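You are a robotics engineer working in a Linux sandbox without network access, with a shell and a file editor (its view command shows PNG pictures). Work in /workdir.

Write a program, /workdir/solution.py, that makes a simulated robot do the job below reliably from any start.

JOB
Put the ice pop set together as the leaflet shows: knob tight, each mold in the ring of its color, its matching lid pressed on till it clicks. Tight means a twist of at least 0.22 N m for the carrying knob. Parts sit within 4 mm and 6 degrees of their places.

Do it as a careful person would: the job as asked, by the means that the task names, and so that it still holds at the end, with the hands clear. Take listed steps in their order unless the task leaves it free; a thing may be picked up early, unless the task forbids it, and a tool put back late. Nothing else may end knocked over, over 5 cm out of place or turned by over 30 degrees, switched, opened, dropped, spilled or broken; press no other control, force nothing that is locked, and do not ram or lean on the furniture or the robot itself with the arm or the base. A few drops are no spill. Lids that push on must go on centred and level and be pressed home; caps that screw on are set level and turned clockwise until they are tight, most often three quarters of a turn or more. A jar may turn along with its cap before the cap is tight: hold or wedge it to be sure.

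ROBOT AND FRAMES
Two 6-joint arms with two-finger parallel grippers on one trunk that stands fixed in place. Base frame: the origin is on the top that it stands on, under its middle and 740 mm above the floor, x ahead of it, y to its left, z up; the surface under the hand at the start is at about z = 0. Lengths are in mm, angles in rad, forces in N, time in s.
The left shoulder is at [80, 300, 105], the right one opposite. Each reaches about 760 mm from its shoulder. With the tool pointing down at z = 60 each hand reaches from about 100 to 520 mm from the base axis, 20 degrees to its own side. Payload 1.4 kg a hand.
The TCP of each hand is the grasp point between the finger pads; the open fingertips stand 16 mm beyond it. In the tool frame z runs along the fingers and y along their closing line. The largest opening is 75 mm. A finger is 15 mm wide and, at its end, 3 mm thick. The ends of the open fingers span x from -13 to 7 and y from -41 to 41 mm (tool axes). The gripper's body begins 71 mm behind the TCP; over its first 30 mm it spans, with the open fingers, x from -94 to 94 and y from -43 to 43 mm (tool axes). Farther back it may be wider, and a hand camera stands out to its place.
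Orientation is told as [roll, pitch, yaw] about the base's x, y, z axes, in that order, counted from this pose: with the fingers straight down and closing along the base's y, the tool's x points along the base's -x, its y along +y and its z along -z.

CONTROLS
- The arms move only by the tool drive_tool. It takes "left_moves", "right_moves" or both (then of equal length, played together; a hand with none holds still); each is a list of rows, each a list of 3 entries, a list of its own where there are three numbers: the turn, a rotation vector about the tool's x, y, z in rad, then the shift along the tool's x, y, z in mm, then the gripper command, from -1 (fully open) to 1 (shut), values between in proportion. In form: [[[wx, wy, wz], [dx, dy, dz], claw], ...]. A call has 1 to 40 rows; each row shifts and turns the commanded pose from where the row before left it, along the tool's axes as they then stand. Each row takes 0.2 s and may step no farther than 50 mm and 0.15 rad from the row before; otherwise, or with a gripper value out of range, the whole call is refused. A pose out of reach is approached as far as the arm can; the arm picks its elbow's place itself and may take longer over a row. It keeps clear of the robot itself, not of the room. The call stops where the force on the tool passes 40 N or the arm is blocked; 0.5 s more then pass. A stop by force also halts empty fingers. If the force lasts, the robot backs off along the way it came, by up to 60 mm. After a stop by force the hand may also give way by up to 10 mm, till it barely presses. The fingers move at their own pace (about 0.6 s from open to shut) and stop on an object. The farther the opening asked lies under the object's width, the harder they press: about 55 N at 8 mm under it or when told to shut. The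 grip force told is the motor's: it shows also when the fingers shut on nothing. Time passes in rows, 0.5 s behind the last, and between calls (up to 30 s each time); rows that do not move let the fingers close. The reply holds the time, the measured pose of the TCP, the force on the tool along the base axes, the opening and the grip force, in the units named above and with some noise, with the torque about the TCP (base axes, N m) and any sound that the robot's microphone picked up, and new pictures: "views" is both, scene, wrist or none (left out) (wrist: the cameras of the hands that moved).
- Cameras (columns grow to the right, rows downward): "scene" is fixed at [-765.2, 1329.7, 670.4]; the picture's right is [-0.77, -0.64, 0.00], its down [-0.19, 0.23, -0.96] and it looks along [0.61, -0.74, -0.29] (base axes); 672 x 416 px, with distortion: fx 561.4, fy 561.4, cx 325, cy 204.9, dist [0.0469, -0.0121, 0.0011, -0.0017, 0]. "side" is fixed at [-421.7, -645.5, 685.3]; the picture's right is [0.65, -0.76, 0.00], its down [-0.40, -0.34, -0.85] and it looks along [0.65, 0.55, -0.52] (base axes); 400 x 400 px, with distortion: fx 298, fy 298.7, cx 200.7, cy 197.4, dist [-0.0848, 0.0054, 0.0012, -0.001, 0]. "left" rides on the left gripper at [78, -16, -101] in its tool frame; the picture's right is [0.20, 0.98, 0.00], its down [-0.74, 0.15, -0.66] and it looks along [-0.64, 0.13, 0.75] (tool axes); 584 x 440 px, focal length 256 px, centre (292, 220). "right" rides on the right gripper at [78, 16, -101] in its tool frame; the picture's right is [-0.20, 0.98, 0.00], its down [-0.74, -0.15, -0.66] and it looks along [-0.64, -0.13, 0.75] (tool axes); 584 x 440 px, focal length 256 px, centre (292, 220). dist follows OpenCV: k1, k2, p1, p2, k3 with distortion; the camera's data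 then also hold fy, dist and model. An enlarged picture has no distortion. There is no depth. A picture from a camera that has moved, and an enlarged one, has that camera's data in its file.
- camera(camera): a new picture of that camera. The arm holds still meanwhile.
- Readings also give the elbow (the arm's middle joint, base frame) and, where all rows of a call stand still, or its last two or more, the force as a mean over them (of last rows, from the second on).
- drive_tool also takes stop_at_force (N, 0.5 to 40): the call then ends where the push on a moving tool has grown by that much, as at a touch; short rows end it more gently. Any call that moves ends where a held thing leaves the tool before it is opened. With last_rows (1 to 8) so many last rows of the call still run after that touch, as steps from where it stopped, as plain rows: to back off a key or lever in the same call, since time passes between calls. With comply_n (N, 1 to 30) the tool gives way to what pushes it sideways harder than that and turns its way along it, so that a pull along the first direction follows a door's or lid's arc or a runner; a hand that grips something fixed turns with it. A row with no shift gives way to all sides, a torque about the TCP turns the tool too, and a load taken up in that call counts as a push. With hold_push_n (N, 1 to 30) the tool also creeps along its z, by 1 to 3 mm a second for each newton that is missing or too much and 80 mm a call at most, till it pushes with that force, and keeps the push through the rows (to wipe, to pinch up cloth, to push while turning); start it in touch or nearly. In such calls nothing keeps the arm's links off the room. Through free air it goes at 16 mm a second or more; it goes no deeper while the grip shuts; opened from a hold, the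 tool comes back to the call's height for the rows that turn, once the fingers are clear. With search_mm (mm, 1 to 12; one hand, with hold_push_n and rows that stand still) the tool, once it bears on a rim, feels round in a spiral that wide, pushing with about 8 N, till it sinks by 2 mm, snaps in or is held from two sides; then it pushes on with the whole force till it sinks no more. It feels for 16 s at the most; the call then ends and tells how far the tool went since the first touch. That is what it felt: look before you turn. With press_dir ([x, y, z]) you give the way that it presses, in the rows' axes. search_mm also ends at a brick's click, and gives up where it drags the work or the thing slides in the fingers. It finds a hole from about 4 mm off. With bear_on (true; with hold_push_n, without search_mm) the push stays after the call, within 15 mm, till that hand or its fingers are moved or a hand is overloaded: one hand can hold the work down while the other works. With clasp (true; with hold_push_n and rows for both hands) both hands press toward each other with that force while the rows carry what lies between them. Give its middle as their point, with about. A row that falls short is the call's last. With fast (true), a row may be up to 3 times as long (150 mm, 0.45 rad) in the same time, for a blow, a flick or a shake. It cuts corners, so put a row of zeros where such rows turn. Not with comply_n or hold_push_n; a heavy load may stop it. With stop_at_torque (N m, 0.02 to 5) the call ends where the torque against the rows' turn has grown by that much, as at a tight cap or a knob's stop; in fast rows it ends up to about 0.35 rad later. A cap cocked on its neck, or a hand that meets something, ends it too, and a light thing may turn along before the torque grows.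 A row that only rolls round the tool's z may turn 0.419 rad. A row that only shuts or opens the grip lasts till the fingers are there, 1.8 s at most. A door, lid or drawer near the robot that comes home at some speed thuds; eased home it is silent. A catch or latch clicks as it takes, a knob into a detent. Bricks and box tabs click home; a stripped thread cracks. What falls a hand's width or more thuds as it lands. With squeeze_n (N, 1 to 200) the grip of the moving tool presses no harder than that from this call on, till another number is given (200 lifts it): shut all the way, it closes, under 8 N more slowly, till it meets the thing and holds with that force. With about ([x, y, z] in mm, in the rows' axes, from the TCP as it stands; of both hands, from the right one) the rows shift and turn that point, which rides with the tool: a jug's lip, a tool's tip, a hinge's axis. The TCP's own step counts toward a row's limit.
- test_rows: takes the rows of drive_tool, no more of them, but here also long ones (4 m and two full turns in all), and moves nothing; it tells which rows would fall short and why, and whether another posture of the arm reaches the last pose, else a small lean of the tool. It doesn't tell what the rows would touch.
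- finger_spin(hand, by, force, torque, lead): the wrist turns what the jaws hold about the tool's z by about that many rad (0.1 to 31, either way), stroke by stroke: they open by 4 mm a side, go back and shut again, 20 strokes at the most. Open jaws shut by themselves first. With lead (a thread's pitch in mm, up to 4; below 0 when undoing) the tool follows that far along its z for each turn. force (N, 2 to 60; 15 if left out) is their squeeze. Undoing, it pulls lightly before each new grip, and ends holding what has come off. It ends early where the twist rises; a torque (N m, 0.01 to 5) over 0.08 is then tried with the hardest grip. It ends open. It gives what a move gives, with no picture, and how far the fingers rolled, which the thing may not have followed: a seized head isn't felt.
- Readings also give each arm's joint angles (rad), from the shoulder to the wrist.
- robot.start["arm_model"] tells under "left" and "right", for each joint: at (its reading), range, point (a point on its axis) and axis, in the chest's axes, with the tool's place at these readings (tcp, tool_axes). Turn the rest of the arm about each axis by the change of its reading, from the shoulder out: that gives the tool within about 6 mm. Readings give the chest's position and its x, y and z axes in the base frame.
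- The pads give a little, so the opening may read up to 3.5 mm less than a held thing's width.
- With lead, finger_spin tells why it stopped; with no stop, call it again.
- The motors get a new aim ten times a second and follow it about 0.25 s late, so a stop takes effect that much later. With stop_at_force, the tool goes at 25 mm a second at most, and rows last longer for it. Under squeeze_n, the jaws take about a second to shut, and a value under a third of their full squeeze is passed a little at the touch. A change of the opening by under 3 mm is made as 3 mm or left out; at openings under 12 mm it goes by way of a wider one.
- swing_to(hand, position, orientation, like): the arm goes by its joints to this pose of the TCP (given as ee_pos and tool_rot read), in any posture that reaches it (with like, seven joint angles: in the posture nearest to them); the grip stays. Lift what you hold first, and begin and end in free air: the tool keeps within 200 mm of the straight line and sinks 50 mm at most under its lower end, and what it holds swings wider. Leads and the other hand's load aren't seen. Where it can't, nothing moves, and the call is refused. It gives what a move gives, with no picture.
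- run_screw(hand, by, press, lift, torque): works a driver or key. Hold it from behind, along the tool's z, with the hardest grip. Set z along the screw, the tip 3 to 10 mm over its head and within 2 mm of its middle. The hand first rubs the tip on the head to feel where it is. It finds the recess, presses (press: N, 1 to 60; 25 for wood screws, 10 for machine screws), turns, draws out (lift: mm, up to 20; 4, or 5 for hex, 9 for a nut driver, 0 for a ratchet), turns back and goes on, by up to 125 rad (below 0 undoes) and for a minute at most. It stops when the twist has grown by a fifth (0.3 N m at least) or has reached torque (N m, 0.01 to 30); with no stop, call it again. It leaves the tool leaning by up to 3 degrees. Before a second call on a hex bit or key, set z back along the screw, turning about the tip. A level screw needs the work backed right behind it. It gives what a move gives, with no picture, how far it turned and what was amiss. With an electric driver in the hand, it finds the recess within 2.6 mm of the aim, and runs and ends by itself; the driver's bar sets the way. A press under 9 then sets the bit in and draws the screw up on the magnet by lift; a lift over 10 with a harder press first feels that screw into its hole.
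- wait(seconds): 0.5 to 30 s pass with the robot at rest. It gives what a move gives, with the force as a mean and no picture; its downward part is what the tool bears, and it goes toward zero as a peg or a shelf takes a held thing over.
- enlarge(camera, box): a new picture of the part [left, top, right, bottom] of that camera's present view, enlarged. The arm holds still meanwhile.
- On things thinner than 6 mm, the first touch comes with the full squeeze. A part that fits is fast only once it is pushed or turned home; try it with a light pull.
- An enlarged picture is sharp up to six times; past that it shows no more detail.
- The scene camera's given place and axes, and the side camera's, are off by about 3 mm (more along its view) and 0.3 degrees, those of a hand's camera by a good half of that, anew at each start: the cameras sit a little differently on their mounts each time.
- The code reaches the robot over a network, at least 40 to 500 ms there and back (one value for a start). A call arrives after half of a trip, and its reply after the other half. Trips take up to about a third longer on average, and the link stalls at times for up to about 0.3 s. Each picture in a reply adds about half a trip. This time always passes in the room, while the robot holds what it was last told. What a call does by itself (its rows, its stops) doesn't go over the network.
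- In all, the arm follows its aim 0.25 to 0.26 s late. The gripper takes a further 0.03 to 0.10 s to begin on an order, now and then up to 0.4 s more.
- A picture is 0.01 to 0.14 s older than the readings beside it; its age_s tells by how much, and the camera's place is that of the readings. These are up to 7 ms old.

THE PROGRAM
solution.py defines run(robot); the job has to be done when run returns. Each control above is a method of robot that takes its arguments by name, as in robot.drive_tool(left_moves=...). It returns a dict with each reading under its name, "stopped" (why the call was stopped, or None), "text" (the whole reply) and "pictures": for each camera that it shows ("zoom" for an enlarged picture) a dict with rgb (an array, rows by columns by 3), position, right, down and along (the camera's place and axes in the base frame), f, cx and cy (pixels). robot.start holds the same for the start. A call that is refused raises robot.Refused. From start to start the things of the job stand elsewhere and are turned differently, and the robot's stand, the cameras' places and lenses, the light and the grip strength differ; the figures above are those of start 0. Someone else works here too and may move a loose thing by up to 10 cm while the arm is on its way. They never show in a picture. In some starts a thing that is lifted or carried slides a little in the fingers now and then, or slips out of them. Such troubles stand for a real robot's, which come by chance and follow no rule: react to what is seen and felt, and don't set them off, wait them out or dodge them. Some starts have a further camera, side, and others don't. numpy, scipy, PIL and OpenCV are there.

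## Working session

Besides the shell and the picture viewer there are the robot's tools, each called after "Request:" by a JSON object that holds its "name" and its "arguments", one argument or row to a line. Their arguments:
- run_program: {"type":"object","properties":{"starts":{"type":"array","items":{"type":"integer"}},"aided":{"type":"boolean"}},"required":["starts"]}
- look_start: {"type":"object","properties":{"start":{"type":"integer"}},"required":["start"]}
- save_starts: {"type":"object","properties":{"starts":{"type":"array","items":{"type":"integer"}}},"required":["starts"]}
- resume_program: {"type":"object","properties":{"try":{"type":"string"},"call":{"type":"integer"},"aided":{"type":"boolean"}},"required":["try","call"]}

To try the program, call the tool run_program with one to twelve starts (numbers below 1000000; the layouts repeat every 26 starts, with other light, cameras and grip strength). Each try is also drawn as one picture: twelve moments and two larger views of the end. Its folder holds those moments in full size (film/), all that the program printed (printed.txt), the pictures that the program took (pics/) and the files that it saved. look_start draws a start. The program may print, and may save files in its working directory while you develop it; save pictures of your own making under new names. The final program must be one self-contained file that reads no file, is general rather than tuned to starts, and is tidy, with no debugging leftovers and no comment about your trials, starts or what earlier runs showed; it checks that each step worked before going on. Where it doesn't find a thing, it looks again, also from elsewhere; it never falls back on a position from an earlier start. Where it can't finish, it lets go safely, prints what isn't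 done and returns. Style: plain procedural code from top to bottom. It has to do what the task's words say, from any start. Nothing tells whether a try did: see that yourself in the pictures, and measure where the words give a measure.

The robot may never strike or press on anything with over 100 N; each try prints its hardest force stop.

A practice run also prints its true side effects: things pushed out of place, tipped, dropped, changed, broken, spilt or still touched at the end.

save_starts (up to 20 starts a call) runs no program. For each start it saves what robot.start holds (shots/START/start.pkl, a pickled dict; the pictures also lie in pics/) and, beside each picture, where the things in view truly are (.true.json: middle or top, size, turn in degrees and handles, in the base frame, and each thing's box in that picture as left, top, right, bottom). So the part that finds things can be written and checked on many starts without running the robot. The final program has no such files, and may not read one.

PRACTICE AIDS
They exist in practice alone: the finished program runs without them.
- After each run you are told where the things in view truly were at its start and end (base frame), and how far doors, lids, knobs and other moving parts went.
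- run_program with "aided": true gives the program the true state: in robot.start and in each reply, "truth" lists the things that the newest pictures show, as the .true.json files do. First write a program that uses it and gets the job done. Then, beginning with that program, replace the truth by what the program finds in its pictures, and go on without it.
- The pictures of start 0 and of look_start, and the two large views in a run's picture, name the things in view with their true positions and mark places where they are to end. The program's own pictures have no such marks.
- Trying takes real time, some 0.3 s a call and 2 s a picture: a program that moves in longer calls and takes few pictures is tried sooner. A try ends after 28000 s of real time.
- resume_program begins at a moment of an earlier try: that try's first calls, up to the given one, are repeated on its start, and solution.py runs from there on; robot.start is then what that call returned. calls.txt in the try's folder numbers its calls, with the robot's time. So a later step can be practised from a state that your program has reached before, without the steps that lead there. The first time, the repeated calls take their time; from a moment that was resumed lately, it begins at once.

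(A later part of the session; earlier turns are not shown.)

```bash
cd /workdir && wc -l src/*.py && cat src/p1_geometry.py src/p2_shapes.py
```

```text
  280 src/p1_geometry.py
  180 src/p2_shapes.py
  181 src/p3_motion.py
  358 src/p4_vision.py
  287 src/p5_planning.py
  301 src/p6_handling.py
  251 src/p7_job.py
 1838 total
"""Puts the ice pop set together: carrier, knob, molds and lids, in the leaflet's order.

Lengths are in mm, angles in rad. Poses are 4 x 4 matrices in the base frame; the z axis of
a part is its own axis, pointing up once the part is in its place.
"""
import cv2
import numpy as np
from scipy.spatial.transform import Rotation

HANDS = ('left', 'right')
COLORS = ('red', 'orange', 'yellow', 'green', 'blue', 'purple')
UP = np.array([0.0, 0.0, 1.0])

world = {}  # the robot, its newest readings and the filter that calibrates the arms
arms = {}  # by hand: command, grip, load, friction
things = {}  # by name: kind, shape, pose and the way it rests


# ---------------------------------------------------------------- poses

def unit(v):
    v = np.asarray(v, float)
    return v / (np.linalg.norm(v, axis=-1, keepdims=True) + 1e-12)


def shift(x, y=None, z=None):
    """Pure shift by a vector or by three numbers; arrays give arrays of poses."""
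    v = np.asarray(x, float) if y is None else np.stack(np.broadcast_arrays(x, y, z), -1)
    T = np.tile(np.eye(4), v.shape[:-1] + (1, 1))
    T[..., :3, 3] = v
    return T


def turn(axis, angle):
    """Pure turn about 'x', 'y' or 'z'; an array of angles gives an array of poses."""
    i, j = {'x': (1, 2), 'y': (2, 0), 'z': (0, 1)}[axis]
    T = np.tile(np.eye(4), np.shape(angle) + (1, 1))
    T[..., i, i] = T[..., j, j] = np.cos(angle)
    T[..., j, i] = np.sin(angle)
    T[..., i, j] = -np.sin(angle)
    return T


def inverse(T):
    return np.linalg.inv(T)


def pose_of(rotation, position):
    T = shift(position)
    T[:3, :3] = rotation.as_matrix()
    return T


def apply(T, points):
    """Points (n x 3) carried by one pose or by each of several."""
    return np.asarray(points, float) @ np.swapaxes(T[..., :3, :3], -1, -2) + T[..., None, :3, 3]


def nudge(T, step):
    """The pose shifted by step[:3] and turned about its own origin by step[3:], in base axes."""
    out = T.copy()
    out[..., :3, :3] = cv2.Rodrigues(np.array(step[3:], float))[0] @ T[..., :3, :3]
    out[..., :3, 3] += step[:3]
    return out


def gap(T, to):
    """The nudge that takes one pose to another."""
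    return np.r_[to[:3, 3] - T[:3, 3], Rotation.from_matrix(to[:3, :3] @ T[:3, :3].T).as_rotvec()]


def angle_between(u, v):
    return np.arccos(np.clip(unit(u) @ unit(v), -1, 1))


def aligned(T, axis):
    """The pose turned the shortest way about its origin till its z lies along the axis."""
    about = np.cross(T[:3, 2], axis) + 1e-9 * T[:3, 0]
    return nudge(T, np.r_[0, 0, 0, unit(about) * angle_between(T[:3, 2], axis)])


def azimuth(v):
    return np.arctan2(v[..., 1], v[..., 0])


def grid(*axes):
    """All combinations of the given values, as one flat array for each."""
    return [a.ravel() for a in np.meshgrid(*axes, indexing='ij')]


# ---------------------------------------------------------------- the arms

DOWN = np.diag([-1.0, 1.0, -1.0, 1.0])  # the tool at zero roll, pitch and yaw
SHOULDER, UPPER_ARM, FOREARM, WRIST, TOOL = 20.0, 264.0, (245.0, 60.0), 74.0, (44.0, 0.0, 166.3)
LOWER = np.array([-2.58, -1.536, 0.45, -1.536, -1.536, -2.059])
UPPER = np.array([2.58, 2.059, 3.054, 1.536, 1.536, 2.059])
STIFFNESS = np.array([80.0, 80, 80, 10, 10, 10])  # N m per rad


def chain(q):
    """Frames of the six joints and of the tool, from the foot of the arm, for joint angles q."""
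    q = np.asarray(q, float)
    frames = [turn('z', q[..., 0])]
    frames.append(frames[-1] @ shift(SHOULDER, 0, 0) @ turn('y', q[..., 1]))
    frames.append(frames[-1] @ shift(0, 0, UPPER_ARM) @ turn('y', q[..., 2] - np.pi / 2))
    frames.append(frames[-1] @ shift(FOREARM[0], 0, FOREARM[1]) @ turn('y', q[..., 3] - np.pi / 2))
    frames.append(frames[-1] @ shift(0, 0, -WRIST) @ turn('x', q[..., 4]))
    frames.append(frames[-1] @ turn('z', q[..., 5]))
    frames.append(frames[-1] @ DOWN @ shift(TOOL))
    return np.stack(frames, -3)


def joint_axes(frames):
    return np.stack([frames[..., j, :3, k] for j, k in enumerate((2, 1, 1, 1, 0, 2))], -2)


def solve(T):
    """Joint angles for tool poses given from the foot of the arm; see slack for their reach."""
    wrist = (T @ shift(-np.array(TOOL)))[..., :3, 3]
    yaw = azimuth(wrist)
    M = turn('z', -yaw) @ T @ DOWN
    pitch = np.arctan2(M[..., 0, 2], M[..., 2, 2])
    r = np.hypot(wrist[..., 0], wrist[..., 1]) - SHOULDER + WRIST * np.sin(pitch)
    z = wrist[..., 2] + WRIST * np.cos(pitch)
    d = np.hypot(r, z)
    cosine = (UPPER_ARM ** 2 + d * d - np.dot(FOREARM, FOREARM)) / (2 * UPPER_ARM * d)
    lean = np.arctan2(r, z) - np.arccos(np.clip(cosine, -1, 1))
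    fore = np.arctan2(UPPER_ARM * np.cos(lean) - z, r - UPPER_ARM * np.sin(lean))
    fore = fore + np.arctan2(FOREARM[1], FOREARM[0])
    return np.stack([yaw, lean, fore - lean + np.pi / 2, pitch - fore + np.pi / 2,
                     np.arcsin(np.clip(-M[..., 1, 2], -1, 1)),
                     np.arctan2(M[..., 1, 0], M[..., 1, 1])], -1)


def weight_torques(frames):
    """Torque (N m) of the arm's own weight about each joint."""
    at = frames[..., :3, 3]
    roll = at[..., 5, :] + 70 * frames[..., 6, :3, 2] + 10 * frames[..., 6, :3, 0]
    middles = [(at[..., j, :] + at[..., j + 1, :]) / 2 for j in (1, 2, 3)] + [at[..., 4, :], roll]
    axes = joint_axes(frames)
    torque = np.zeros(axes.shape[:-1])
    for last, (kg, middle) in enumerate(zip((1.47, 0.98, 0.47, 0.4, 0.7), middles), 2):
        lever = middle[..., None, :] - at[..., :last, :]
        torque[..., :last] += 9.81e-3 * kg * np.cross(axes[..., :last, :], lever)[..., 2] * -1
    return torque


def twists(axes, points, pivot):
    """Shift of the pivot and turn (6 x n) for unit turns about the axes through the points."""
    return np.c_[np.cross(axes, pivot - points), axes].T


# ---------------------------------------------------------------- calibration

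# The readings come from the motors, so a Kalman filter learns from the pictures how each arm
# truly lies: joint offsets, give under its weight, place of its foot, place of its camera,
# and a small remainder that holds only near the present posture. The things' poses are in it too.
OFFSET, GIVE, FOOT, MOUNT, REMAINDER = (slice(6 * i, 6 * i + 6) for i in range(5))
PER_ARM = 30
ERROR_MEAN = np.r_[np.zeros(6), np.radians([0, 0.05, 0.04, 0.22, 0.85, 2.3]),
                   0, 0, -3, 0, -0.012, 0, np.zeros(12)]
ERROR_SPREAD = np.r_[np.radians([1, 1, 1.2, 2.5, 2, 1.5, 0.001, 0.05, 0.07, 0.15, 0.3, 0.8]),
                     8, 5, 4, 0.007, 0.007, 0.005, 2, 2, 2.5, 0.003, 0.003, 0.003,
                     0.6, 0.6, 0.6, 0.0025, 0.0025, 0.0025]
FIT_FLOOR = np.diag([0.3, 0.3, 0.3, 0.002, 0.002, 0.002]) ** 2


def errors(hand):
    return world['errors'][HANDS.index(hand)]


def foot(hand):
    return nudge(arms[hand]['foot'], errors(hand)[FOOT])


def joint_error(hand, q):
    return errors(hand)[OFFSET] + errors(hand)[GIVE] * weight_torques(chain(q))


def true_frames(hand, q):
    """Where the joints and the tool truly are when the motors read q."""
    frames = foot(hand) @ chain(q + joint_error(hand, q))
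    frames[..., 6, :, :] = nudge(frames[..., 6, :, :], errors(hand)[REMAINDER])
    return frames


def true_tool(hand, q=None):
    return true_frames(hand, arms[hand]['q'] if q is None else q)[..., 6, :, :]


def joints_for(hand, T):
    """Motor readings that truly put the tool at these poses."""
    q = solve(inverse(foot(hand)) @ nudge(T, -errors(hand)[REMAINDER]))
    return q - joint_error(hand, q - errors(hand)[OFFSET])


def slack(q):
    """How far the joints stay from their ends; negative where out of reach."""
    return np.minimum((q - LOWER) * (1, 1, 0.3, 1, 1, 1), UPPER - q).min(-1)  # a straight elbow gains little


def camera_pose(hand, q):
    return true_tool(hand, q) @ nudge(arms[hand]['mount'], errors(hand)[MOUNT])


def sensitivity(view, pivot, name=None):
    """How the filter's unknowns move a thing, about the pivot, relative to the view's camera."""
    hand = view['hand']
    frames = true_frames(hand, view['q'])
    tool = frames[6]
    joints = twists(joint_axes(frames), frames[:6, :3, 3], pivot)
    blocks = [joints, joints * weight_torques(frames)]
    for axes, point in ((np.eye(3), foot(hand)), (tool[:3, :3].T, view['pose']), (np.eye(3), tool)):
        blocks += [np.r_[axes.T, np.zeros((3, 3))], twists(axes, point[:3, 3], pivot)]
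    H = np.zeros((6, len(world['spread'])))
    first = PER_ARM * HANDS.index(hand)
    H[:, first:first + PER_ARM] = -np.hstack(blocks)
    if name:
        H[:, things[name]['slot']] = np.eye(6)
    return H


def forget_remainder(hand, q):
    """The farther the arm has moved since its last picture, the less of the remainder holds."""
    keep = 0.97 * np.exp(-np.sum((q - arms[hand]['q_seen']) ** 2) / 0.3)
    arms[hand]['q_seen'] = q
    rows = PER_ARM * HANDS.index(hand) + np.arange(PER_ARM)[REMAINDER]
    P = world['spread']
    errors(hand)[REMAINDER] *= keep
    P[rows] *= keep
    P[:, rows] *= keep
    P[rows, rows] += (1 - keep ** 2) * ERROR_SPREAD[REMAINDER] ** 2


def assume(name, pose, spread):
    """Start afresh on a thing's pose, with the given standard deviations."""
    slot, P = things[name]['slot'], world['spread']
    things[name]['pose'] = pose
    P[slot] = 0
    P[:, slot] = 0
    P[slot, slot] = np.diag(np.square(spread))


def loosen(names, sideways, twist):
    """Allow that things have slid together, and turned about the first, by about this much."""
    G = np.zeros((len(world['spread']), 3))
    for name in names:
        G[things[name]['slot']] = np.c_[np.eye(6)[:, :2] * sideways, twist * twists(
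            UP[None], things[names[0]]['pose'][:3, 3], things[name]['pose'][:3, 3])]
    world['spread'] += G @ G.T


def update(H, weight, pull):
    """One step of the filter, for a measure of H times its unknowns with this weight and weighted miss."""
    P = world['spread']
    gain = P @ H.T @ inverse(np.eye(6) + weight @ (H @ P @ H.T + FIT_FLOOR))
    step = gain @ pull
    P -= gain @ weight @ H @ P
    P[:] = (P + P.T) / 2
    world['errors'] += step[:2 * PER_ARM].reshape(2, PER_ARM)
    for thing in things.values():
        if thing['pose'] is not None:
            thing['pose'] = nudge(thing['pose'], step[thing['slot']])


def tie(name, base, seat, play):
    """Take into the filter that a part sits in a seat on another thing, with this much play."""
    H = np.zeros((6, len(world['spread'])))
    H[:, things[name]['slot']] = np.eye(6)
    H[:, things[base]['slot']] = -np.c_[np.eye(6)[:, :3], twists(np.eye(3), things[base]['pose'][:3, 3], seat[:3, 3])]
    pose, weight = things[name]['pose'], np.diag(np.r_[np.power(play, -2.0), 0])
    update(H, weight, weight @ gap(pose, shift(seat[:3, 3] - pose[:3, 3]) @ aligned(pose, seat[:3, 2])))


def learn(view, name, fit):
    """Take a fit into the filter."""
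    update(sensitivity(view, things[name]['pose'][:3, 3], name), fit['weight'], fit['pull'])
    view['pose'] = camera_pose(view['hand'], view['q'])


# ---------------------------------------------------------------- shapes

WOOD, WHITE, BLACK, PLAIN = 6, 7, 8, 9  # paints after the six colors; PLAIN has no outline
RING_CIRCLE = 62.0
PLATE_TOP, MOLD_SEAT, CARRIER_SEAT, STUD_TOP = 10.0, 11.0, 55.0, 89.0
MOLD_HEIGHT, LID_SHOULDER, LID_TOP = 95.0, 57.0, 60.3

# The two things with corners, as their lowest and highest corner.
BOXES = {'holder': np.array([(-62, -105, 0), (62, 105, 58)], float),
         'leaflet': np.array([(0, -210, 0), (3, 210, 305)], float)}

# Room that a round thing takes, as drums (r, z0, z1) about its axis.
DRUMS = {'stand': [(90, 0, 15), (18, 0, 69), (4, 0, STUD_TOP)],
         'carrier': [(87, 0, 5), (19, 0, 18)],
         'knob': [(18, 0, 4), (13.7, 0, 60)],
         'mold': [(16.3, 0, 35), (18, 35, 65), (19.5, 65, MOLD_HEIGHT)],
         'lid': [(3.7, 0, 50), (16.6, 50, 57), (23.8, 57, LID_TOP), (8, 60, 96)]}

# Ways to rest: height of the origin, tilt of the axis and the turns worth trying (degrees).
ROUND = range(0, 360, 15)
RESTS = {'stand': [(0, 0, range(0, 360, 8))],
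         'holder': [(0, 0, range(0, 180, 6))],
         'leaflet': [(0, 30, range(-20, 21, 4))],
         'carrier': [(0, 0, range(0, 60, 6))],
         'knob': [(18, 94, ROUND), (0, 0, [0])],
         'mold': [(0, 0, [0]), (14.2, 86.8, ROUND)],
         'lid': [(2.6, 71.3, ROUND), (46.5, 116, ROUND), (8, 0, [0])]}

# Sections (z, x0, x1, thickness) of a finger, and the palm's corners, in tool axes.
FINGER = np.array([(16, -8, 7, 3), (0, -16, 7, 7), (-25, -34, 7, 14), (-45, -54, 7, 20),
                   (-66, -92, 7, 26)], float)
PALM = np.array([(-94, -41, -95), (3, 41, -66)], float)


def rest_pose(height, tilt, yaw):
    return turn('z', np.radians(yaw)) @ shift(0, 0, height) @ turn('y', np.radians(tilt))


def ring_place(i):
    """Place of the ring of the i-th color on the stand."""
    return turn('z', -i * np.pi / 3) @ shift(RING_CIRCLE, 0, 0)


def circle(r, z, count=8, at=(0, 0)):
    a = np.arange(count) * 2 * np.pi / count
    return np.c_[at[0] + r * np.cos(a), at[1] + r * np.sin(a), np.full(count, float(z))]


def corners(box):
    return np.column_stack(grid(*np.transpose(box)))


def finger_corners(side, opening):
    return np.array([(x, side * (opening / 2 + y), z) for z, x0, x1, thick in FINGER
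                     for x in (x0, x1) for y in (0, thick)])


def lathe(profile, paint, at=(0, 0)):
    """Faces (x, y, r0, z0, r1, z1, paint) of a profile of (r, z) points turned about an axis."""
    return [(at[0], at[1], *a, *b, paint) for a, b in zip(profile, profile[1:])]


def faces_of(kind, paint):
    faces = []
    if kind == 'stand':
        faces = lathe([(0, 0), (90, 0), (90, PLATE_TOP), (18, PLATE_TOP), (18, CARRIER_SEAT),
                       (13, CARRIER_SEAT), (12, 69), (4, 69), (4, STUD_TOP), (0, STUD_TOP)], PLAIN)
        ring = [(22.3, 0), (22.3, 6.9), (18.2, 6.9), (16.05, 4.75), (16.05, 0)]
        for i in range(6):
            faces += lathe([(r, z + PLATE_TOP) for r, z in ring], i, ring_place(i)[:2, 3])
    elif kind == 'carrier':
        faces = lathe([(19, 4.9), (19, 18), (12.5, 18), (12.5, 0), (39, 0), (39, 4.9)], PLAIN)
        faces += lathe([(39, 4.9), (19, 4.9)], WHITE)
        for i in range(6):
            at = ring_place(i)[:2, 3]
            faces += lathe([(19.6, 4), (19.6, 0), (25.6, 0), (25.6, 5)], PLAIN, at)
            faces += lathe([(25.6, 5), (20.6, 5), (19.6, 4)], WHITE, at)
    elif kind == 'knob':
        faces = lathe([(0, 0), (18, 0), (18, 3.8), (11.8, 3.8), (11.8, 20), (13.7, 28.7),
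                       (13.7, 58), (11.7, 60), (0, 60)], BLACK)
    elif kind == 'mold':
        faces = lathe([(0, 0), (13, 0), (14.25, 1.2), (19.5, MOLD_HEIGHT), (17.5, MOLD_HEIGHT),
                       (12.5, 3), (0, 3)], paint)
    elif kind == 'lid':
        faces = lathe([(0, 0), (2.2, 0), (3.7, 3), (3.7, 50)], WHITE)
        faces += lathe([(3.7, 50), (15.3, 50), (16.6, 52), (16.6, LID_SHOULDER), (22.8, LID_SHOULDER),
                        (23.8, LID_TOP), (6.4, LID_TOP), (8, 92.5), (5.9, 96), (0, 96)], paint)
    return np.array(faces, float).reshape(-1, 7)


def probes_of(kind, paint):
    """Groups (points, paint, weight) on and beside a thing, for the rough search."""
    rings = [ring_place(i)[:2, 3] for i in range(6)]
    if kind == 'stand':
        return [group for i, at in enumerate(rings) for group in
                ((circle(19, 13, 6, at), i, 0.25), (circle(0, 10, 1, at), i, -0.12))]
    if kind == 'carrier':
        gaps = apply(turn('z', np.pi / 6), circle(72, 5, 6))
        return [(np.vstack([circle(22.6, 5, 6, at) for at in rings] + [circle(30, 5, 6)]), paint, 1),
                (np.vstack([circle(RING_CIRCLE, 5, 6), circle(97, 5, 6), gaps]), paint, -1)]
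    if kind == 'holder':
        inner, outer = (np.column_stack(grid([-x, x], [-y, -y / 2, 0, y / 2, y], [54]))
                        for x, y in ((54, 97), (80, 125)))
        return [(np.vstack([inner, inner * (1, 1, 0.1)]), paint, 1), (outer, paint, -0.6)]
    if kind == 'leaflet':
        inner, outer = (np.vstack([np.column_stack(grid([0], np.linspace(-y, y, 10), [z])),
                                   np.column_stack(grid([0], [-y, y], [40, 80, 130, 200]))])
                        for y, z in ((197, 14), (228, -16)))
        return [(inner, paint, 1), (outer, paint, -1)]
    if kind == 'knob':
        return [(np.vstack([circle(14, 2, 6), circle(9, 28, 6), circle(10, 55, 6)]), paint, 1),
                (np.vstack([circle(27, -4), circle(24, 30), circle(22, 68)]), paint, -1)]
    if kind == 'mold':
        return [(np.vstack([circle(11, 4, 6), circle(13, 48, 6), circle(16, 91, 6)]), paint, 1),
                (np.vstack([circle(24, 0, 6), circle(30, 98, 6)]), paint, -0.4)]
    stick = np.array([(0, 0, z) for z in (6, 16, 26)], float)
    return [(circle(20, 59), paint, 0.5), (stick + (0, 0, 65), paint, 0.4), (circle(33, 59, 6), paint, -0.3),
            (stick, WHITE, 0.25), (circle(12, 14, 4), WHITE, -0.25)]


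def list_things():
    kinds = [('stand', 'stand', PLAIN), ('holder', 'holder', WOOD), ('leaflet', 'leaflet', WHITE),
             ('carrier', 'carrier', WHITE), ('knob', 'knob', BLACK)]
    kinds += [(f'{color} {kind}', kind, i) for kind in ('mold', 'lid') for i, color in enumerate(COLORS)]
    for number, (name, kind, paint) in enumerate(kinds):
        first = 2 * PER_ARM + 6 * number
        things[name] = dict(kind=kind, paint=paint, faces=faces_of(kind, paint), slot=slice(first, first + 6),
                            pose=None, last=None, votes=0, troubles=0,
                            handled=False, placed=False, clicked=False, fast=False)
    world['spread'] = np.diag(np.r_[ERROR_SPREAD, ERROR_SPREAD, np.ones(6 * len(things))] ** 2)


def known(*but):
    return [name for name, thing in things.items() if thing['pose'] is not None and name not in but]


def on_stand():
    """The stand and the parts that are in their places on it."""
    return ['stand'] + [name for name, thing in things.items() if thing['placed']]


def base_of(name):
    """The thing that a part sits on."""
    return name.replace('lid', 'mold') if things[name]['kind'] == 'lid' else 'stand'


def goal_of(name):
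    """Where a part belongs."""
    thing, base = things[name], things[base_of(name)]['pose']
    if thing['kind'] == 'mold':
        return base @ ring_place(thing['paint']) @ shift(0, 0, MOLD_SEAT)
    height = {'carrier': CARRIER_SEAT, 'knob': CARRIER_SEAT + 18, 'lid': MOLD_HEIGHT - LID_SHOULDER}
    return base @ shift(0, 0, height[thing['kind']])


def move_stand(pose):
    """Give the stand a new pose, with all that is on it."""
    step = pose @ inverse(things['stand']['pose'])
    for name in on_stand():
        things[name]['pose'] = step @ things[name]['pose']


def lose(name):
    """A thing isn't where it was thought to be."""
    thing = things[name]
    thing.update(last=thing['pose'][:3, 3], votes=0)
    if name != 'stand' or len(on_stand()) == 1 and not things['carrier']['handled']:
        thing.update(pose=None, placed=False, fast=False)


def hull_points(name, pose=None):
    """Points that span a thing, in the base frame."""
    thing = things[name]
    if thing['kind'] in BOXES:
        points = corners(BOXES[thing['kind']])
    else:
        points = np.vstack([circle(r, z) for r, *ends in DRUMS[thing['kind']] for z in ends])
    return apply(thing['pose'] if pose is None else pose, points)
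```

```bash
cd /workdir && cat src/p3_motion.py src/p5_planning.py
```

```text
# ---------------------------------------------------------------- motion

WIDE = 75.0
FRICTION = np.array([5.0, 9, 11, 9, 7, 8]) * 1e-3  # how far each joint trails its command
PARKED = np.array([0, -0.55, 1.6, 1.48, 0, 0])


class Trouble(Exception):
    """A step didn't work."""


def read_pose(reply, hand):
    rotation = Rotation.from_euler('xyz', reply[f'{hand}_tool_rot'])
    return pose_of(rotation, reply[f'{hand}_ee_pos']) @ DOWN


def picture_pose(picture):
    axes = np.column_stack([picture['right'], picture['down'], picture['along']])
    return pose_of(Rotation.from_matrix(axes), picture['position'])


def carry_along(hand):
    name = arms[hand]['holds']
    if name:
        things[name]['pose'] = true_tool(hand) @ things[name]['held']


def note(reply):
    for hand, arm in arms.items():
        arm['q'] = solve(inverse(arm['foot']) @ read_pose(reply, hand))
        carry_along(hand)
        arm['opening'] = reply[f'{hand}_opening']
        arm['twist'] = reply[f'{hand}_wrist_torque'][2]
    if world['part'] and any(sound in str(reply.get('heard')) for sound in ('snap', 'click')):
        things[world['part']]['clicked'] = True
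    return reply


def read_tool(hand, q):
    """The tool's pose as the robot reckons it from joint angles."""
    return arms[hand]['foot'] @ chain(q)[..., 6, :, :]


def between(a, b, count):
    """Steps from a to b that start and end softly."""
    share = (1 - np.cos(np.linspace(0, np.pi, count + 1)[1:])) / 2
    return a + share[:, None] * (b - a)


def rows_through(hand, commands):
    """Rows that take the commanded pose through these joint angles."""
    arm, rows = arms[hand], []
    T = read_tool(hand, arm['command'])
    for goal in read_tool(hand, commands):
        whole = gap(T, goal)
        count = int(max(np.linalg.norm(whole[:3]) / 48, np.linalg.norm(whole[3:]) / 0.145)) + 1
        for _ in range(count):
            step = whole.reshape(2, 3) @ T[:3, :3] / count
            rows.append([step[1].round(6).tolist(), step[0].round(4).tolist(), arm['claw']])
            T = nudge(T, whole / count)
    return rows


def command(hand, commands, **options):
    """Send the motors through these joint angles. Returns the last reply."""
    rows = rows_through(hand, np.array(commands))
    for first in range(0, len(rows), 40):
        moves = {f'{hand}_moves': rows[first:first + 40]}
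        try:
            reply = note(world['robot'].drive_tool(**moves, **options))
        except world['robot'].Refused as refusal:
            arms[hand].update(command=arms[hand]['q'], adrift=True)
            raise Trouble(f'a move of the {hand} arm was refused: {refusal}')
        if reply['stopped']:
            arms[hand].update(command=arms[hand]['q'], adrift=True)
            return reply
    arms[hand]['command'] = commands[-1]
    return reply


def with_lead(hand, path):
    """Commands that make the joints follow a path in spite of their friction."""
    arm = arms[hand]
    lead, last, commands = arm['command'] - arm['q'], arm['q'], []
    for q in path:
        moved = np.abs(q - last) > 1e-3
        lead = np.where(moved, np.where(q > last, *arm['lead']), lead)
        last = np.where(moved, q, last)
        commands.append(np.clip(q + lead, LOWER, UPPER))
    return commands


def follow(hand, path):
    """Move along joint angles through free air, and learn the joints' friction from it."""
    arm = arms[hand]
    before = arm['q'] if len(path) < 4 else path[-4]
    reply = command(hand, with_lead(hand, path))
    if reply['stopped']:
        raise Trouble(f'the {hand} arm was stopped: {reply["stopped"]}')
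    trail = np.clip(arm['command'] - arm['q'], -0.035, 0.035)
    for lead, way in zip(arm['lead'], (1, -1)):
        ran = (path[-1] - before) * way > 2e-3
        lead[ran] += 0.5 * (trail - lead)[ran]


def steps_for(hand, a, b, pace=1.0):
    """How many rows a move between two postures takes."""
    d = gap(read_tool(hand, a), read_tool(hand, b))
    need = max(np.linalg.norm(d[:3]) / 36, np.linalg.norm(d[3:]) / 0.1, np.abs(b - a).max() / 0.1)
    return int(need / pace) + 2


def path_through(hand, postures, pace=1.0):
    """Rows' worth of joint angles from the present posture through the given ones."""
    corners = [arms[hand]['q'], *postures]
    return np.vstack([between(a, b, steps_for(hand, a, b, pace)) for a, b in zip(corners, corners[1:])])


def line_to(hand, T, speed):
    """Joint angles, row by row, that take the tool straight to a true pose at about this speed."""
    here = true_tool(hand)
    whole = gap(here, T)
    count = int(max(np.linalg.norm(whole[:3]), 150 * np.linalg.norm(whole[3:])) / (0.2 * speed)) + 2
    path = joints_for(hand, np.array([nudge(here, step) for step in between(0, whole, count)]))
    if slack(path).min() < -0.01:
        raise Trouble(f'a pose is out of reach of the {hand} arm')
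    return path


def slide(hand, T, speed=60):
    follow(hand, line_to(hand, T, speed))


def settle(hand, T, within=1.0, tries=4, point=(0, 0, 0)):
    """Correct the tool's pose till a point that it carries is this near to where it should be."""
    for tried in range(tries + 1):
        here = true_tool(hand)
        miss = (apply(T, [point]) - apply(here, [point]))[0] * (1, 1, 0.5)
        if tried == tries or (np.linalg.norm(miss) < within and np.linalg.norm(gap(here, T)[3:]) < 0.02):
            return np.linalg.norm(miss)
        slide(hand, T, 15)


def set_grip(hand, opening, **options):
    """Open or shut the fingers while the arm holds still."""
    arms[hand]['claw'] = float(np.clip(1 - 2 * opening / WIDE, -1, 1))
    return command(hand, [arms[hand]['command']], **options)


def resync(hand):
    """After a stop the command is only roughly known; a swing to the present pose sets it anew."""
    arm = arms[hand]
    q = np.clip(arm['q'], LOWER + 0.03, UPPER - 0.03)
    T = read_tool(hand, q)
    angles = Rotation.from_matrix((T @ DOWN)[:3, :3]).as_euler('xyz')
    try:
        note(world['robot'].swing_to(hand=hand, position=T[:3, 3].tolist(), orientation=angles.tolist()))
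        arm.update(command=q, adrift=False)
    except world['robot'].Refused:
        pass


def wake_up(robot):
    """Set up what is known at the start."""
    start = robot.start
    world.update(robot=robot, part=None, errors=np.tile(ERROR_MEAN, (2, 1)),
                 bounds=np.array([(0, -400), (520, 400)], float))
    for hand in HANDS:
        axis = np.array(start['arm_model'][hand]['point'][0]) * (1, 1, 0)
        base = shift(axis + np.round(start['chest position']))
        q = solve(inverse(base) @ read_pose(start, hand))
        mount = inverse(read_pose(start, hand)) @ picture_pose(start['pictures'][hand])
        arms[hand] = dict(foot=base, mount=mount, q_seen=q, command=q, adrift=True, claw=-1.0,
                          lead=np.array([FRICTION, -FRICTION]), holds=None, stays=PARKED,
                          gains=np.ones(3, np.float32))
    note(start)
    list_things()
    for hand in HANDS:
        balance_white(hand, start['pictures'][hand])


# ---------------------------------------------------------------- room to move

AMPLE = 25.0  # more clearance than this makes no difference


def gripper_balls(hand, opening):
    """Balls (x, y, z, r) that fill the gripper, in tool axes."""
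    balls = []
    for z in (14.5, 9, 2, -6, -15, -25, -36, -48, -60):
        x0, x1, thick = (np.interp(-z, -FINGER[:, 0], FINGER[:, k]) for k in (1, 2, 3))
        count = int((x1 - x0 - thick) / max(7, 0.7 * thick)) + 2
        balls += [(x, side * (opening + thick) / 2, z, thick / 2) for side in (1, -1)
                  for x in np.linspace(x0 + thick / 2, x1 - thick / 2, count)]
    balls += [(x, y, -81, 19) for x in (-80, -57, -34, -11) for y in (-28, 0, 28)]
    balls += [(-44, 0, z, 33) for z in (-110, -140, -170)]
    camera = apply(arms[hand]['mount'], [(0, 0, -14)])[0]
    stalk = np.linspace(camera, (-15, 0, camera[2]), 6)[1:]
    return np.vstack([balls, np.r_[camera, 22], np.c_[stalk, np.full(5, 9)]])


def part_balls(kind):
    """Balls that fill a part, in its own axes."""
    balls = []
    for r, z0, z1 in DRUMS[kind]:
        size = min(r, (z1 - z0) / 2)
        for z in np.linspace(z0 + size, z1 - size, int((z1 - z0 - size) / max(size, 8)) + 1):
            for ring in np.arange(r - size, -1, -22):
                balls += [(*point, size) for point in circle(ring, z, int(ring / 2.2) + 1)]
    return np.array(balls)


def link_balls(frames):
    """Middles and radii of balls that fill the forearm and the wrist."""
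    elbow, wrist = frames[..., 2, None, :3, 3], frames[..., 3, None, :3, 3]
    forearm = elbow + np.linspace(0, 1, 6)[:, None] * (wrist - elbow)
    return np.concatenate([forearm, apply(frames[..., 4, :, :], [(50, 0, 0)])], -2), np.full(7, 42.0)


def robot_balls(hand):
    """Balls that fill what the arm must keep off of the robot: the pole, the feet and the other arm."""
    other = HANDS[1 - HANDS.index(hand)]
    frames = true_frames(other, arms[other]['stays'])
    links, sizes = link_balls(frames)
    gripper = gripper_balls(other, 40)
    gripper = gripper[(gripper[:, 3] > 6) | (gripper[:, 2] > 14)]
    pole = [(0, 0, 10, 52), (0, 0, 55, 42)] + [(-0.38 * z, 0, 70 + z, 26) for z in range(20, 500, 25)]
    feet = [(*arm['foot'][:2, 3], z, 48) for arm in arms.values() for z in (15, 60, 105)]
    upper = np.linspace(frames[1, :3, 3], frames[2, :3, 3], 6)
    return np.vstack([pole, feet, np.c_[links, sizes], np.c_[upper, np.full(6, 42)],
                      np.c_[apply(frames[6], gripper[:, :3]), gripper[:, 3]]])


def distance_to(kind, points):
    """Distance from a thing to points given in its own axes; negative inside."""
    if kind in BOXES:
        beyond = np.maximum(BOXES[kind][0] - points, points - BOXES[kind][1])
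        return np.linalg.norm(np.maximum(beyond, 0), axis=-1) + np.minimum(beyond.max(-1), 0)
    radial, z, distances = np.hypot(points[..., 0], points[..., 1]), points[..., 2], []
    for r, z0, z1 in DRUMS[kind]:
        out, over = radial - r, np.maximum(z0 - z, z - z1)
        distances.append(np.hypot(np.maximum(out, 0), np.maximum(over, 0)) + np.minimum(np.maximum(out, over), 0))
    return np.min(distances, axis=0)


def room_round(points, sizes, names):
    """Distance from each ball to the nearest of the named things, up to AMPLE."""
    room = np.full(points.shape[:-1], AMPLE)
    sizes = np.broadcast_to(sizes, room.shape)
    for name in names:
        span = hull_points(name)
        middle, half = (span.max(0) + span.min(0)) / 2, np.ptp(span, axis=0) / 2 + AMPLE
        near = np.abs(points[..., 1] - middle[1]) < half[1] + sizes
        near[near] = (np.abs(points[near] - middle) < half + sizes[near, None]).all(-1)
        local = apply(inverse(things[name]['pose']), points[near])
        room[near] = np.minimum(room[near], distance_to(things[name]['kind'], local) - sizes[near])
    return room


def clearance(hand, q, opening, ignore=(), load=None):
    """For each posture, the least distance to things, robot and walls, and the height over the table.

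    A load is the name of a part and its pose in the tool's axes.
    """
    frames = true_frames(hand, q)
    balls = gripper_balls(hand, opening)
    if load:
        part = part_balls(things[load[0]]['kind'])
        balls = np.vstack([balls, np.c_[apply(load[1], part[:, :3]), part[:, 3]]])
    links, sizes = link_balls(frames)
    points = np.concatenate([apply(frames[:, 6], balls[:, :3]), links], 1)
    sizes = np.r_[balls[:, 3], sizes]
    room = room_round(points, sizes, known(*ignore))
    low, high = world['bounds']
    inside = np.minimum(np.minimum(points[..., 1] - low[1], high[1] - points[..., 1]), high[0] - points[..., 0])
    room = np.minimum(room, inside - sizes).min(1)

    coarse = (sizes > 8) | (np.arange(len(sizes)) % 4 == 0)
    some, fixed = points[:, coarse], robot_balls(hand)
    square = (some ** 2).sum(-1)[..., None] + (fixed[:, :3] ** 2).sum(-1) - 2 * some @ fixed[:, :3].T
    apart = (np.sqrt(np.abs(square)) - fixed[:, 3]).min(-1) - sizes[coarse]
    room = np.minimum(room, apart.min(1) - 6)
    for k in (1, 2):  # the hand against its own upper arm and the first part of its forearm
        start = frames[:, k, None, :3, 3]
        link = (frames[:, k + 1, None, :3, 3] - start) * (1.0 if k == 1 else 0.6)
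        offset = points[:, :len(balls)] - start
        share = np.clip((offset * link).sum(-1) / (link ** 2).sum(-1), 0, 1)
        apart = np.linalg.norm(offset - share[..., None] * link, axis=-1) - balls[:, 3] - 42
        room = np.minimum(room, apart.min(1))
    return room, (points[..., 2] - sizes).min(1)


# ---------------------------------------------------------------- ways through the air

CRUISE = 115.0  # over any loose thing, seen or not


def posture(yaw, lean, pitch, roll=0.0):
    """Joint angles with the hand held high, pitched outward by the given angle."""
    return np.array([yaw, lean, np.pi - 1.48 - pitch - lean, 1.48, 0.0, roll])


def load_of(hand):
    name = arms[hand]['holds']
    return (name, things[name]['held']) if name else None


def find_way(hand, goal, opening):
    """Postures that lead clear of everything from the present one to the goal."""
    start, load = arms[hand]['q'], load_of(hand)
    ends = np.array([start, goal])

    def measure(q):
        return clearance(hand, q, opening, load[:1] if load else (), load)

    end_room, end_height = measure(ends)
    end_points = true_tool(hand, ends)[:, :3, 3]

    def length(a, b):
        return np.sqrt((((a - b) * (400, 400, 350, 220, 200, 130)) ** 2).sum(-1))

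    def free(a, b, margin, cruise):
        q = np.linspace(a, b, int(length(a, b) / 14) + 3)
        room, height = measure(q)
        away = true_tool(hand, q)[:, None, :3, 3] - end_points
        need = np.minimum((end_room + 0.2 * np.linalg.norm(away, axis=-1)).min(1) - 3, margin)
        floor = np.minimum((end_height + np.linalg.norm(away[..., :2], axis=-1)).min(1) - 8, cruise)
        return (room >= need).all() and (height >= floor).all()

    def raised(q, count):
        """The posture itself, then others above and nearer than it."""
        up = random.uniform(0.1, 0.6, (count, 1))
        step = up * ((-1, 0, 0) + random.uniform((0, -0.7, -0.7), (0.5, 1.0, 0.7), (count, 3)))
        more = np.c_[q[0] + random.normal(0, 0.06, count), q[1:4] + step, q[4:] * random.uniform(0, 1.5, (count, 1)).clip(0, 1)]
        return np.vstack([q, np.clip(more, LOWER + 0.05, UPPER - 0.05), posture(q[0], -0.2, 0.5), posture(q[0], -0.5, 0.5)])

    random = np.random.default_rng(0)
    for margin, cruise, count in ((18, CRUISE, 0), (18, CRUISE, 14), (10, CRUISE, 25), (5, 40, 40)):
        if count == 0:
            if free(start, goal, margin, cruise):
                return [goal]
            continue
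        outs = [q for q in raised(start, count) if free(start, q, margin, cruise)]
        ins = [q for q in raised(goal, count) if free(q, goal, margin, cruise)]
        ways = [[a, b] for a in outs for b in ins]
        ways.sort(key=lambda way: length(start, way[0]) + length(*way) + length(way[1], goal))
        for a, b in ways[:15] + ways[15::max(1, len(ways) // 25)]:
            if free(a, b, margin, cruise):
                return [q for q in (a, b) if length(q, start) > 1 and length(q, goal) > 1] + [goal]
    raise Trouble(f'the {hand} arm finds no clear way')


# ---------------------------------------------------------------- grips and routes

# For each kind: the width that is gripped, the height of the grip on its axis,
# the height that the fingertips must keep above, and the squeeze (N).
GRIPS = {'carrier': (38, 0, 7.5, 30), 'knob': (27.4, 47, 0, 30), 'mold': (39, 78, 0, 14), 'lid': (15.5, 79, 63.5, 30)}
PAD = np.array([-3.0, 0.0, 6.5])  # the point between the pads that a part's axis passes through
PLAY = 20.0  # how much wider than a part the fingers open
HOVER = 66.0
SIDES = turn('z', np.radians(np.arange(0, 360, 15)))
NEVER = 1e3


def grips_of(kind):
    """Tool poses in a part's axes that close across it, leaning more or less, and how awkward each is."""
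    width, height, floor, _ = GRIPS[kind]
    lean = np.radians(np.arange(-120, 121, 7.5))
    height = np.maximum(height, floor + 9.5 * np.cos(lean) + np.maximum(10 * np.sin(lean), -5 * np.sin(lean)))
    grips = shift(0, 0, height) @ turn('y', -lean) @ DOWN @ shift(-PAD)
    balls = gripper_balls('left', width + 6)
    clear = (distance_to(kind, apply(grips, balls[:, :3])) - balls[:, 3]).min(1) > 1.5
    return grips[clear], 0.3 * np.abs(lean[clear] - 0.3)


def station_costs(hand, name, places, grips, high=HOVER, spare=0.02, room=1.2):
    """How awkward it is to take or leave a part at each place with each grip, from straight above."""
    kind = things[name]['kind']
    tools = (places[:, None] @ grips).reshape(-1, 4, 4)
    index = np.flatnonzero((tools[:, 2, 2] < -0.2) & (np.abs(tools[:, 2, 1]) < 0.55))
    cost = 2 * tools[index, 2, 1] ** 2
    spares, rooms = np.ones(len(index)), np.full(len(index), AMPLE)
    for lift, check in ((high, False), (0, True), (0.2 * high, True), (0.5 * high, True), (high, True)):
        raised = shift(0, 0, lift) @ tools[index]
        q = joints_for(hand, raised)
        spares = np.minimum(spares, slack(q))
        keep = spares > spare
        if check and keep.any():
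            opening = WIDE if lift == high else GRIPS[kind][0] + PLAY
            around, height = clearance(hand, q[keep], opening, [name])
            balls = gripper_balls(hand, opening)
            local = apply(inverse(places)[index[keep] // len(grips)] @ raised[keep], balls[:, :3])
            own = (distance_to(kind, local) - balls[:, 3]).min(1)
            rooms[keep] = np.min([rooms[keep], around, 3 * height, 10 * own], axis=0)
            keep &= rooms > room
        if lift == 0:
            cost = cost + 0.15 * (q[:, 4] ** 2 + 0.5 * q[:, 5] ** 2) + 0.4 * np.maximum(q[:, 1] - 0.5, 0)
        index, cost, spares, rooms = index[keep], cost[keep], spares[keep], rooms[keep]
    costs = np.full(len(tools), NEVER)
    costs[index] = (cost + np.interp(rooms, (0, 3, 8, 15, AMPLE), (4.5, 1.4, 0.6, 0.15, 0))
                    + np.interp(spares, (0, 0.06, 0.18), (3, 0.7, 0)))
    return costs.reshape(len(places), len(grips))


def whim(name, shape):
    """Random costs that grow with the troubles that a part has given, so that other ways get tried."""
    troubles = things[name]['troubles']
    return np.random.default_rng(troubles).uniform(0, 0.4 * troubles, shape)


def spare_places(name):
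    """Resting poses on free spots of the table where a part can be set down and taken anew."""
    kind = things[name]['kind']
    size = 90 if kind == 'carrier' else 22 if kind == 'mold' else 45
    low, high = world['bounds']
    spots = np.column_stack(grid(np.arange(100 + size, 520, 20), np.arange(low[1] + 130, high[1] - 130, 20), [12]))
    room = np.min([distance_to(things[other]['kind'], apply(inverse(things[other]['pose']), spots))
                   for other in known(name)] + [np.linalg.norm(spots[:, None] - robot_balls('left')[:28, :3], axis=-1).min(1) - 55], 0)
    worth = np.where(room > size + 10, np.minimum(room - size, 70) - 0.1 * np.abs(spots[:, 1]), -np.inf)
    rests = [rest_pose(0, 0, 0)] if kind != 'lid' else []
    if kind in ('lid', 'knob'):
        height, tilt, _ = RESTS[kind][0]
        rests += [turn('z', yaw) @ shift(-GRIPS[kind][1] * 0.6, 0, 0) @ rest_pose(height, tilt, 0)
                  for yaw in np.radians(np.arange(0, 360, 30))]
    places = []
    while worth.max() > -np.inf and len(places) < 10 * len(rests):
        spot = spots[worth.argmax()]
        places += [shift(spot[0], spot[1], 0) @ rest for rest in rests]
        worth[np.linalg.norm(spots - spot, axis=1) < 75] = -np.inf
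    return np.array(places).reshape(-1, 4, 4)


def plan_route(name):
    """The best first leg of a part's way to its place: the hand, its grip and where to leave the part.

    The last is None if the part can go straight to the stand.
    """
    kind = things[name]['kind']
    leans, awkward = grips_of(kind)
    grips = (SIDES @ leans[:, None]).reshape(-1, 4, 4)

    def costs_at(places):
        costs = [station_costs(hand, name, places, grips) for hand in HANDS]
        costs = np.stack(costs, 1).reshape(len(places), 2, len(leans), len(SIDES))
        return costs + whim(name, costs.shape[:-1] + (1,))

    take, leave = costs_at(np.array([things[name]['pose'], goal_of(name)]))
    if kind == 'carrier':  # it fits only every sixth of a turn
        leave = np.stack([leave[..., k % 4::4].min(-1) for k in range(len(SIDES))], -1)
    else:
        leave = leave.min(-1, keepdims=True)
    leave = leave + (awkward + np.where(leans[:, 2, 2] > -0.55, NEVER, 0))[:, None]
    total, via = take + leave, None
    if total.min() > 2.0:
        places = spare_places(name)
        rest = costs_at(places).min(-1)
        onward = (rest + leave.min(-1)).min((1, 2), initial=NEVER)
        farther = (rest + (rest + onward[:, None, None]).min(0, initial=NEVER)).min((1, 2), initial=NEVER)
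        drop = rest + np.minimum(onward, farther + 2)[:, None, None] + 1.5
        detour = take + drop.min(0, initial=NEVER)[..., None]
        if detour.min() < total.min():
            total, via = detour, places[drop.argmin(0)]
    if total.min() >= NEVER:
        raise Trouble(f'no hand can take the {name} to its place')
    k, lean, side = np.unravel_index(total.argmin(), total.shape)
    return HANDS[k], SIDES[side] @ leans[lean], None if via is None else via[k, lean]
```

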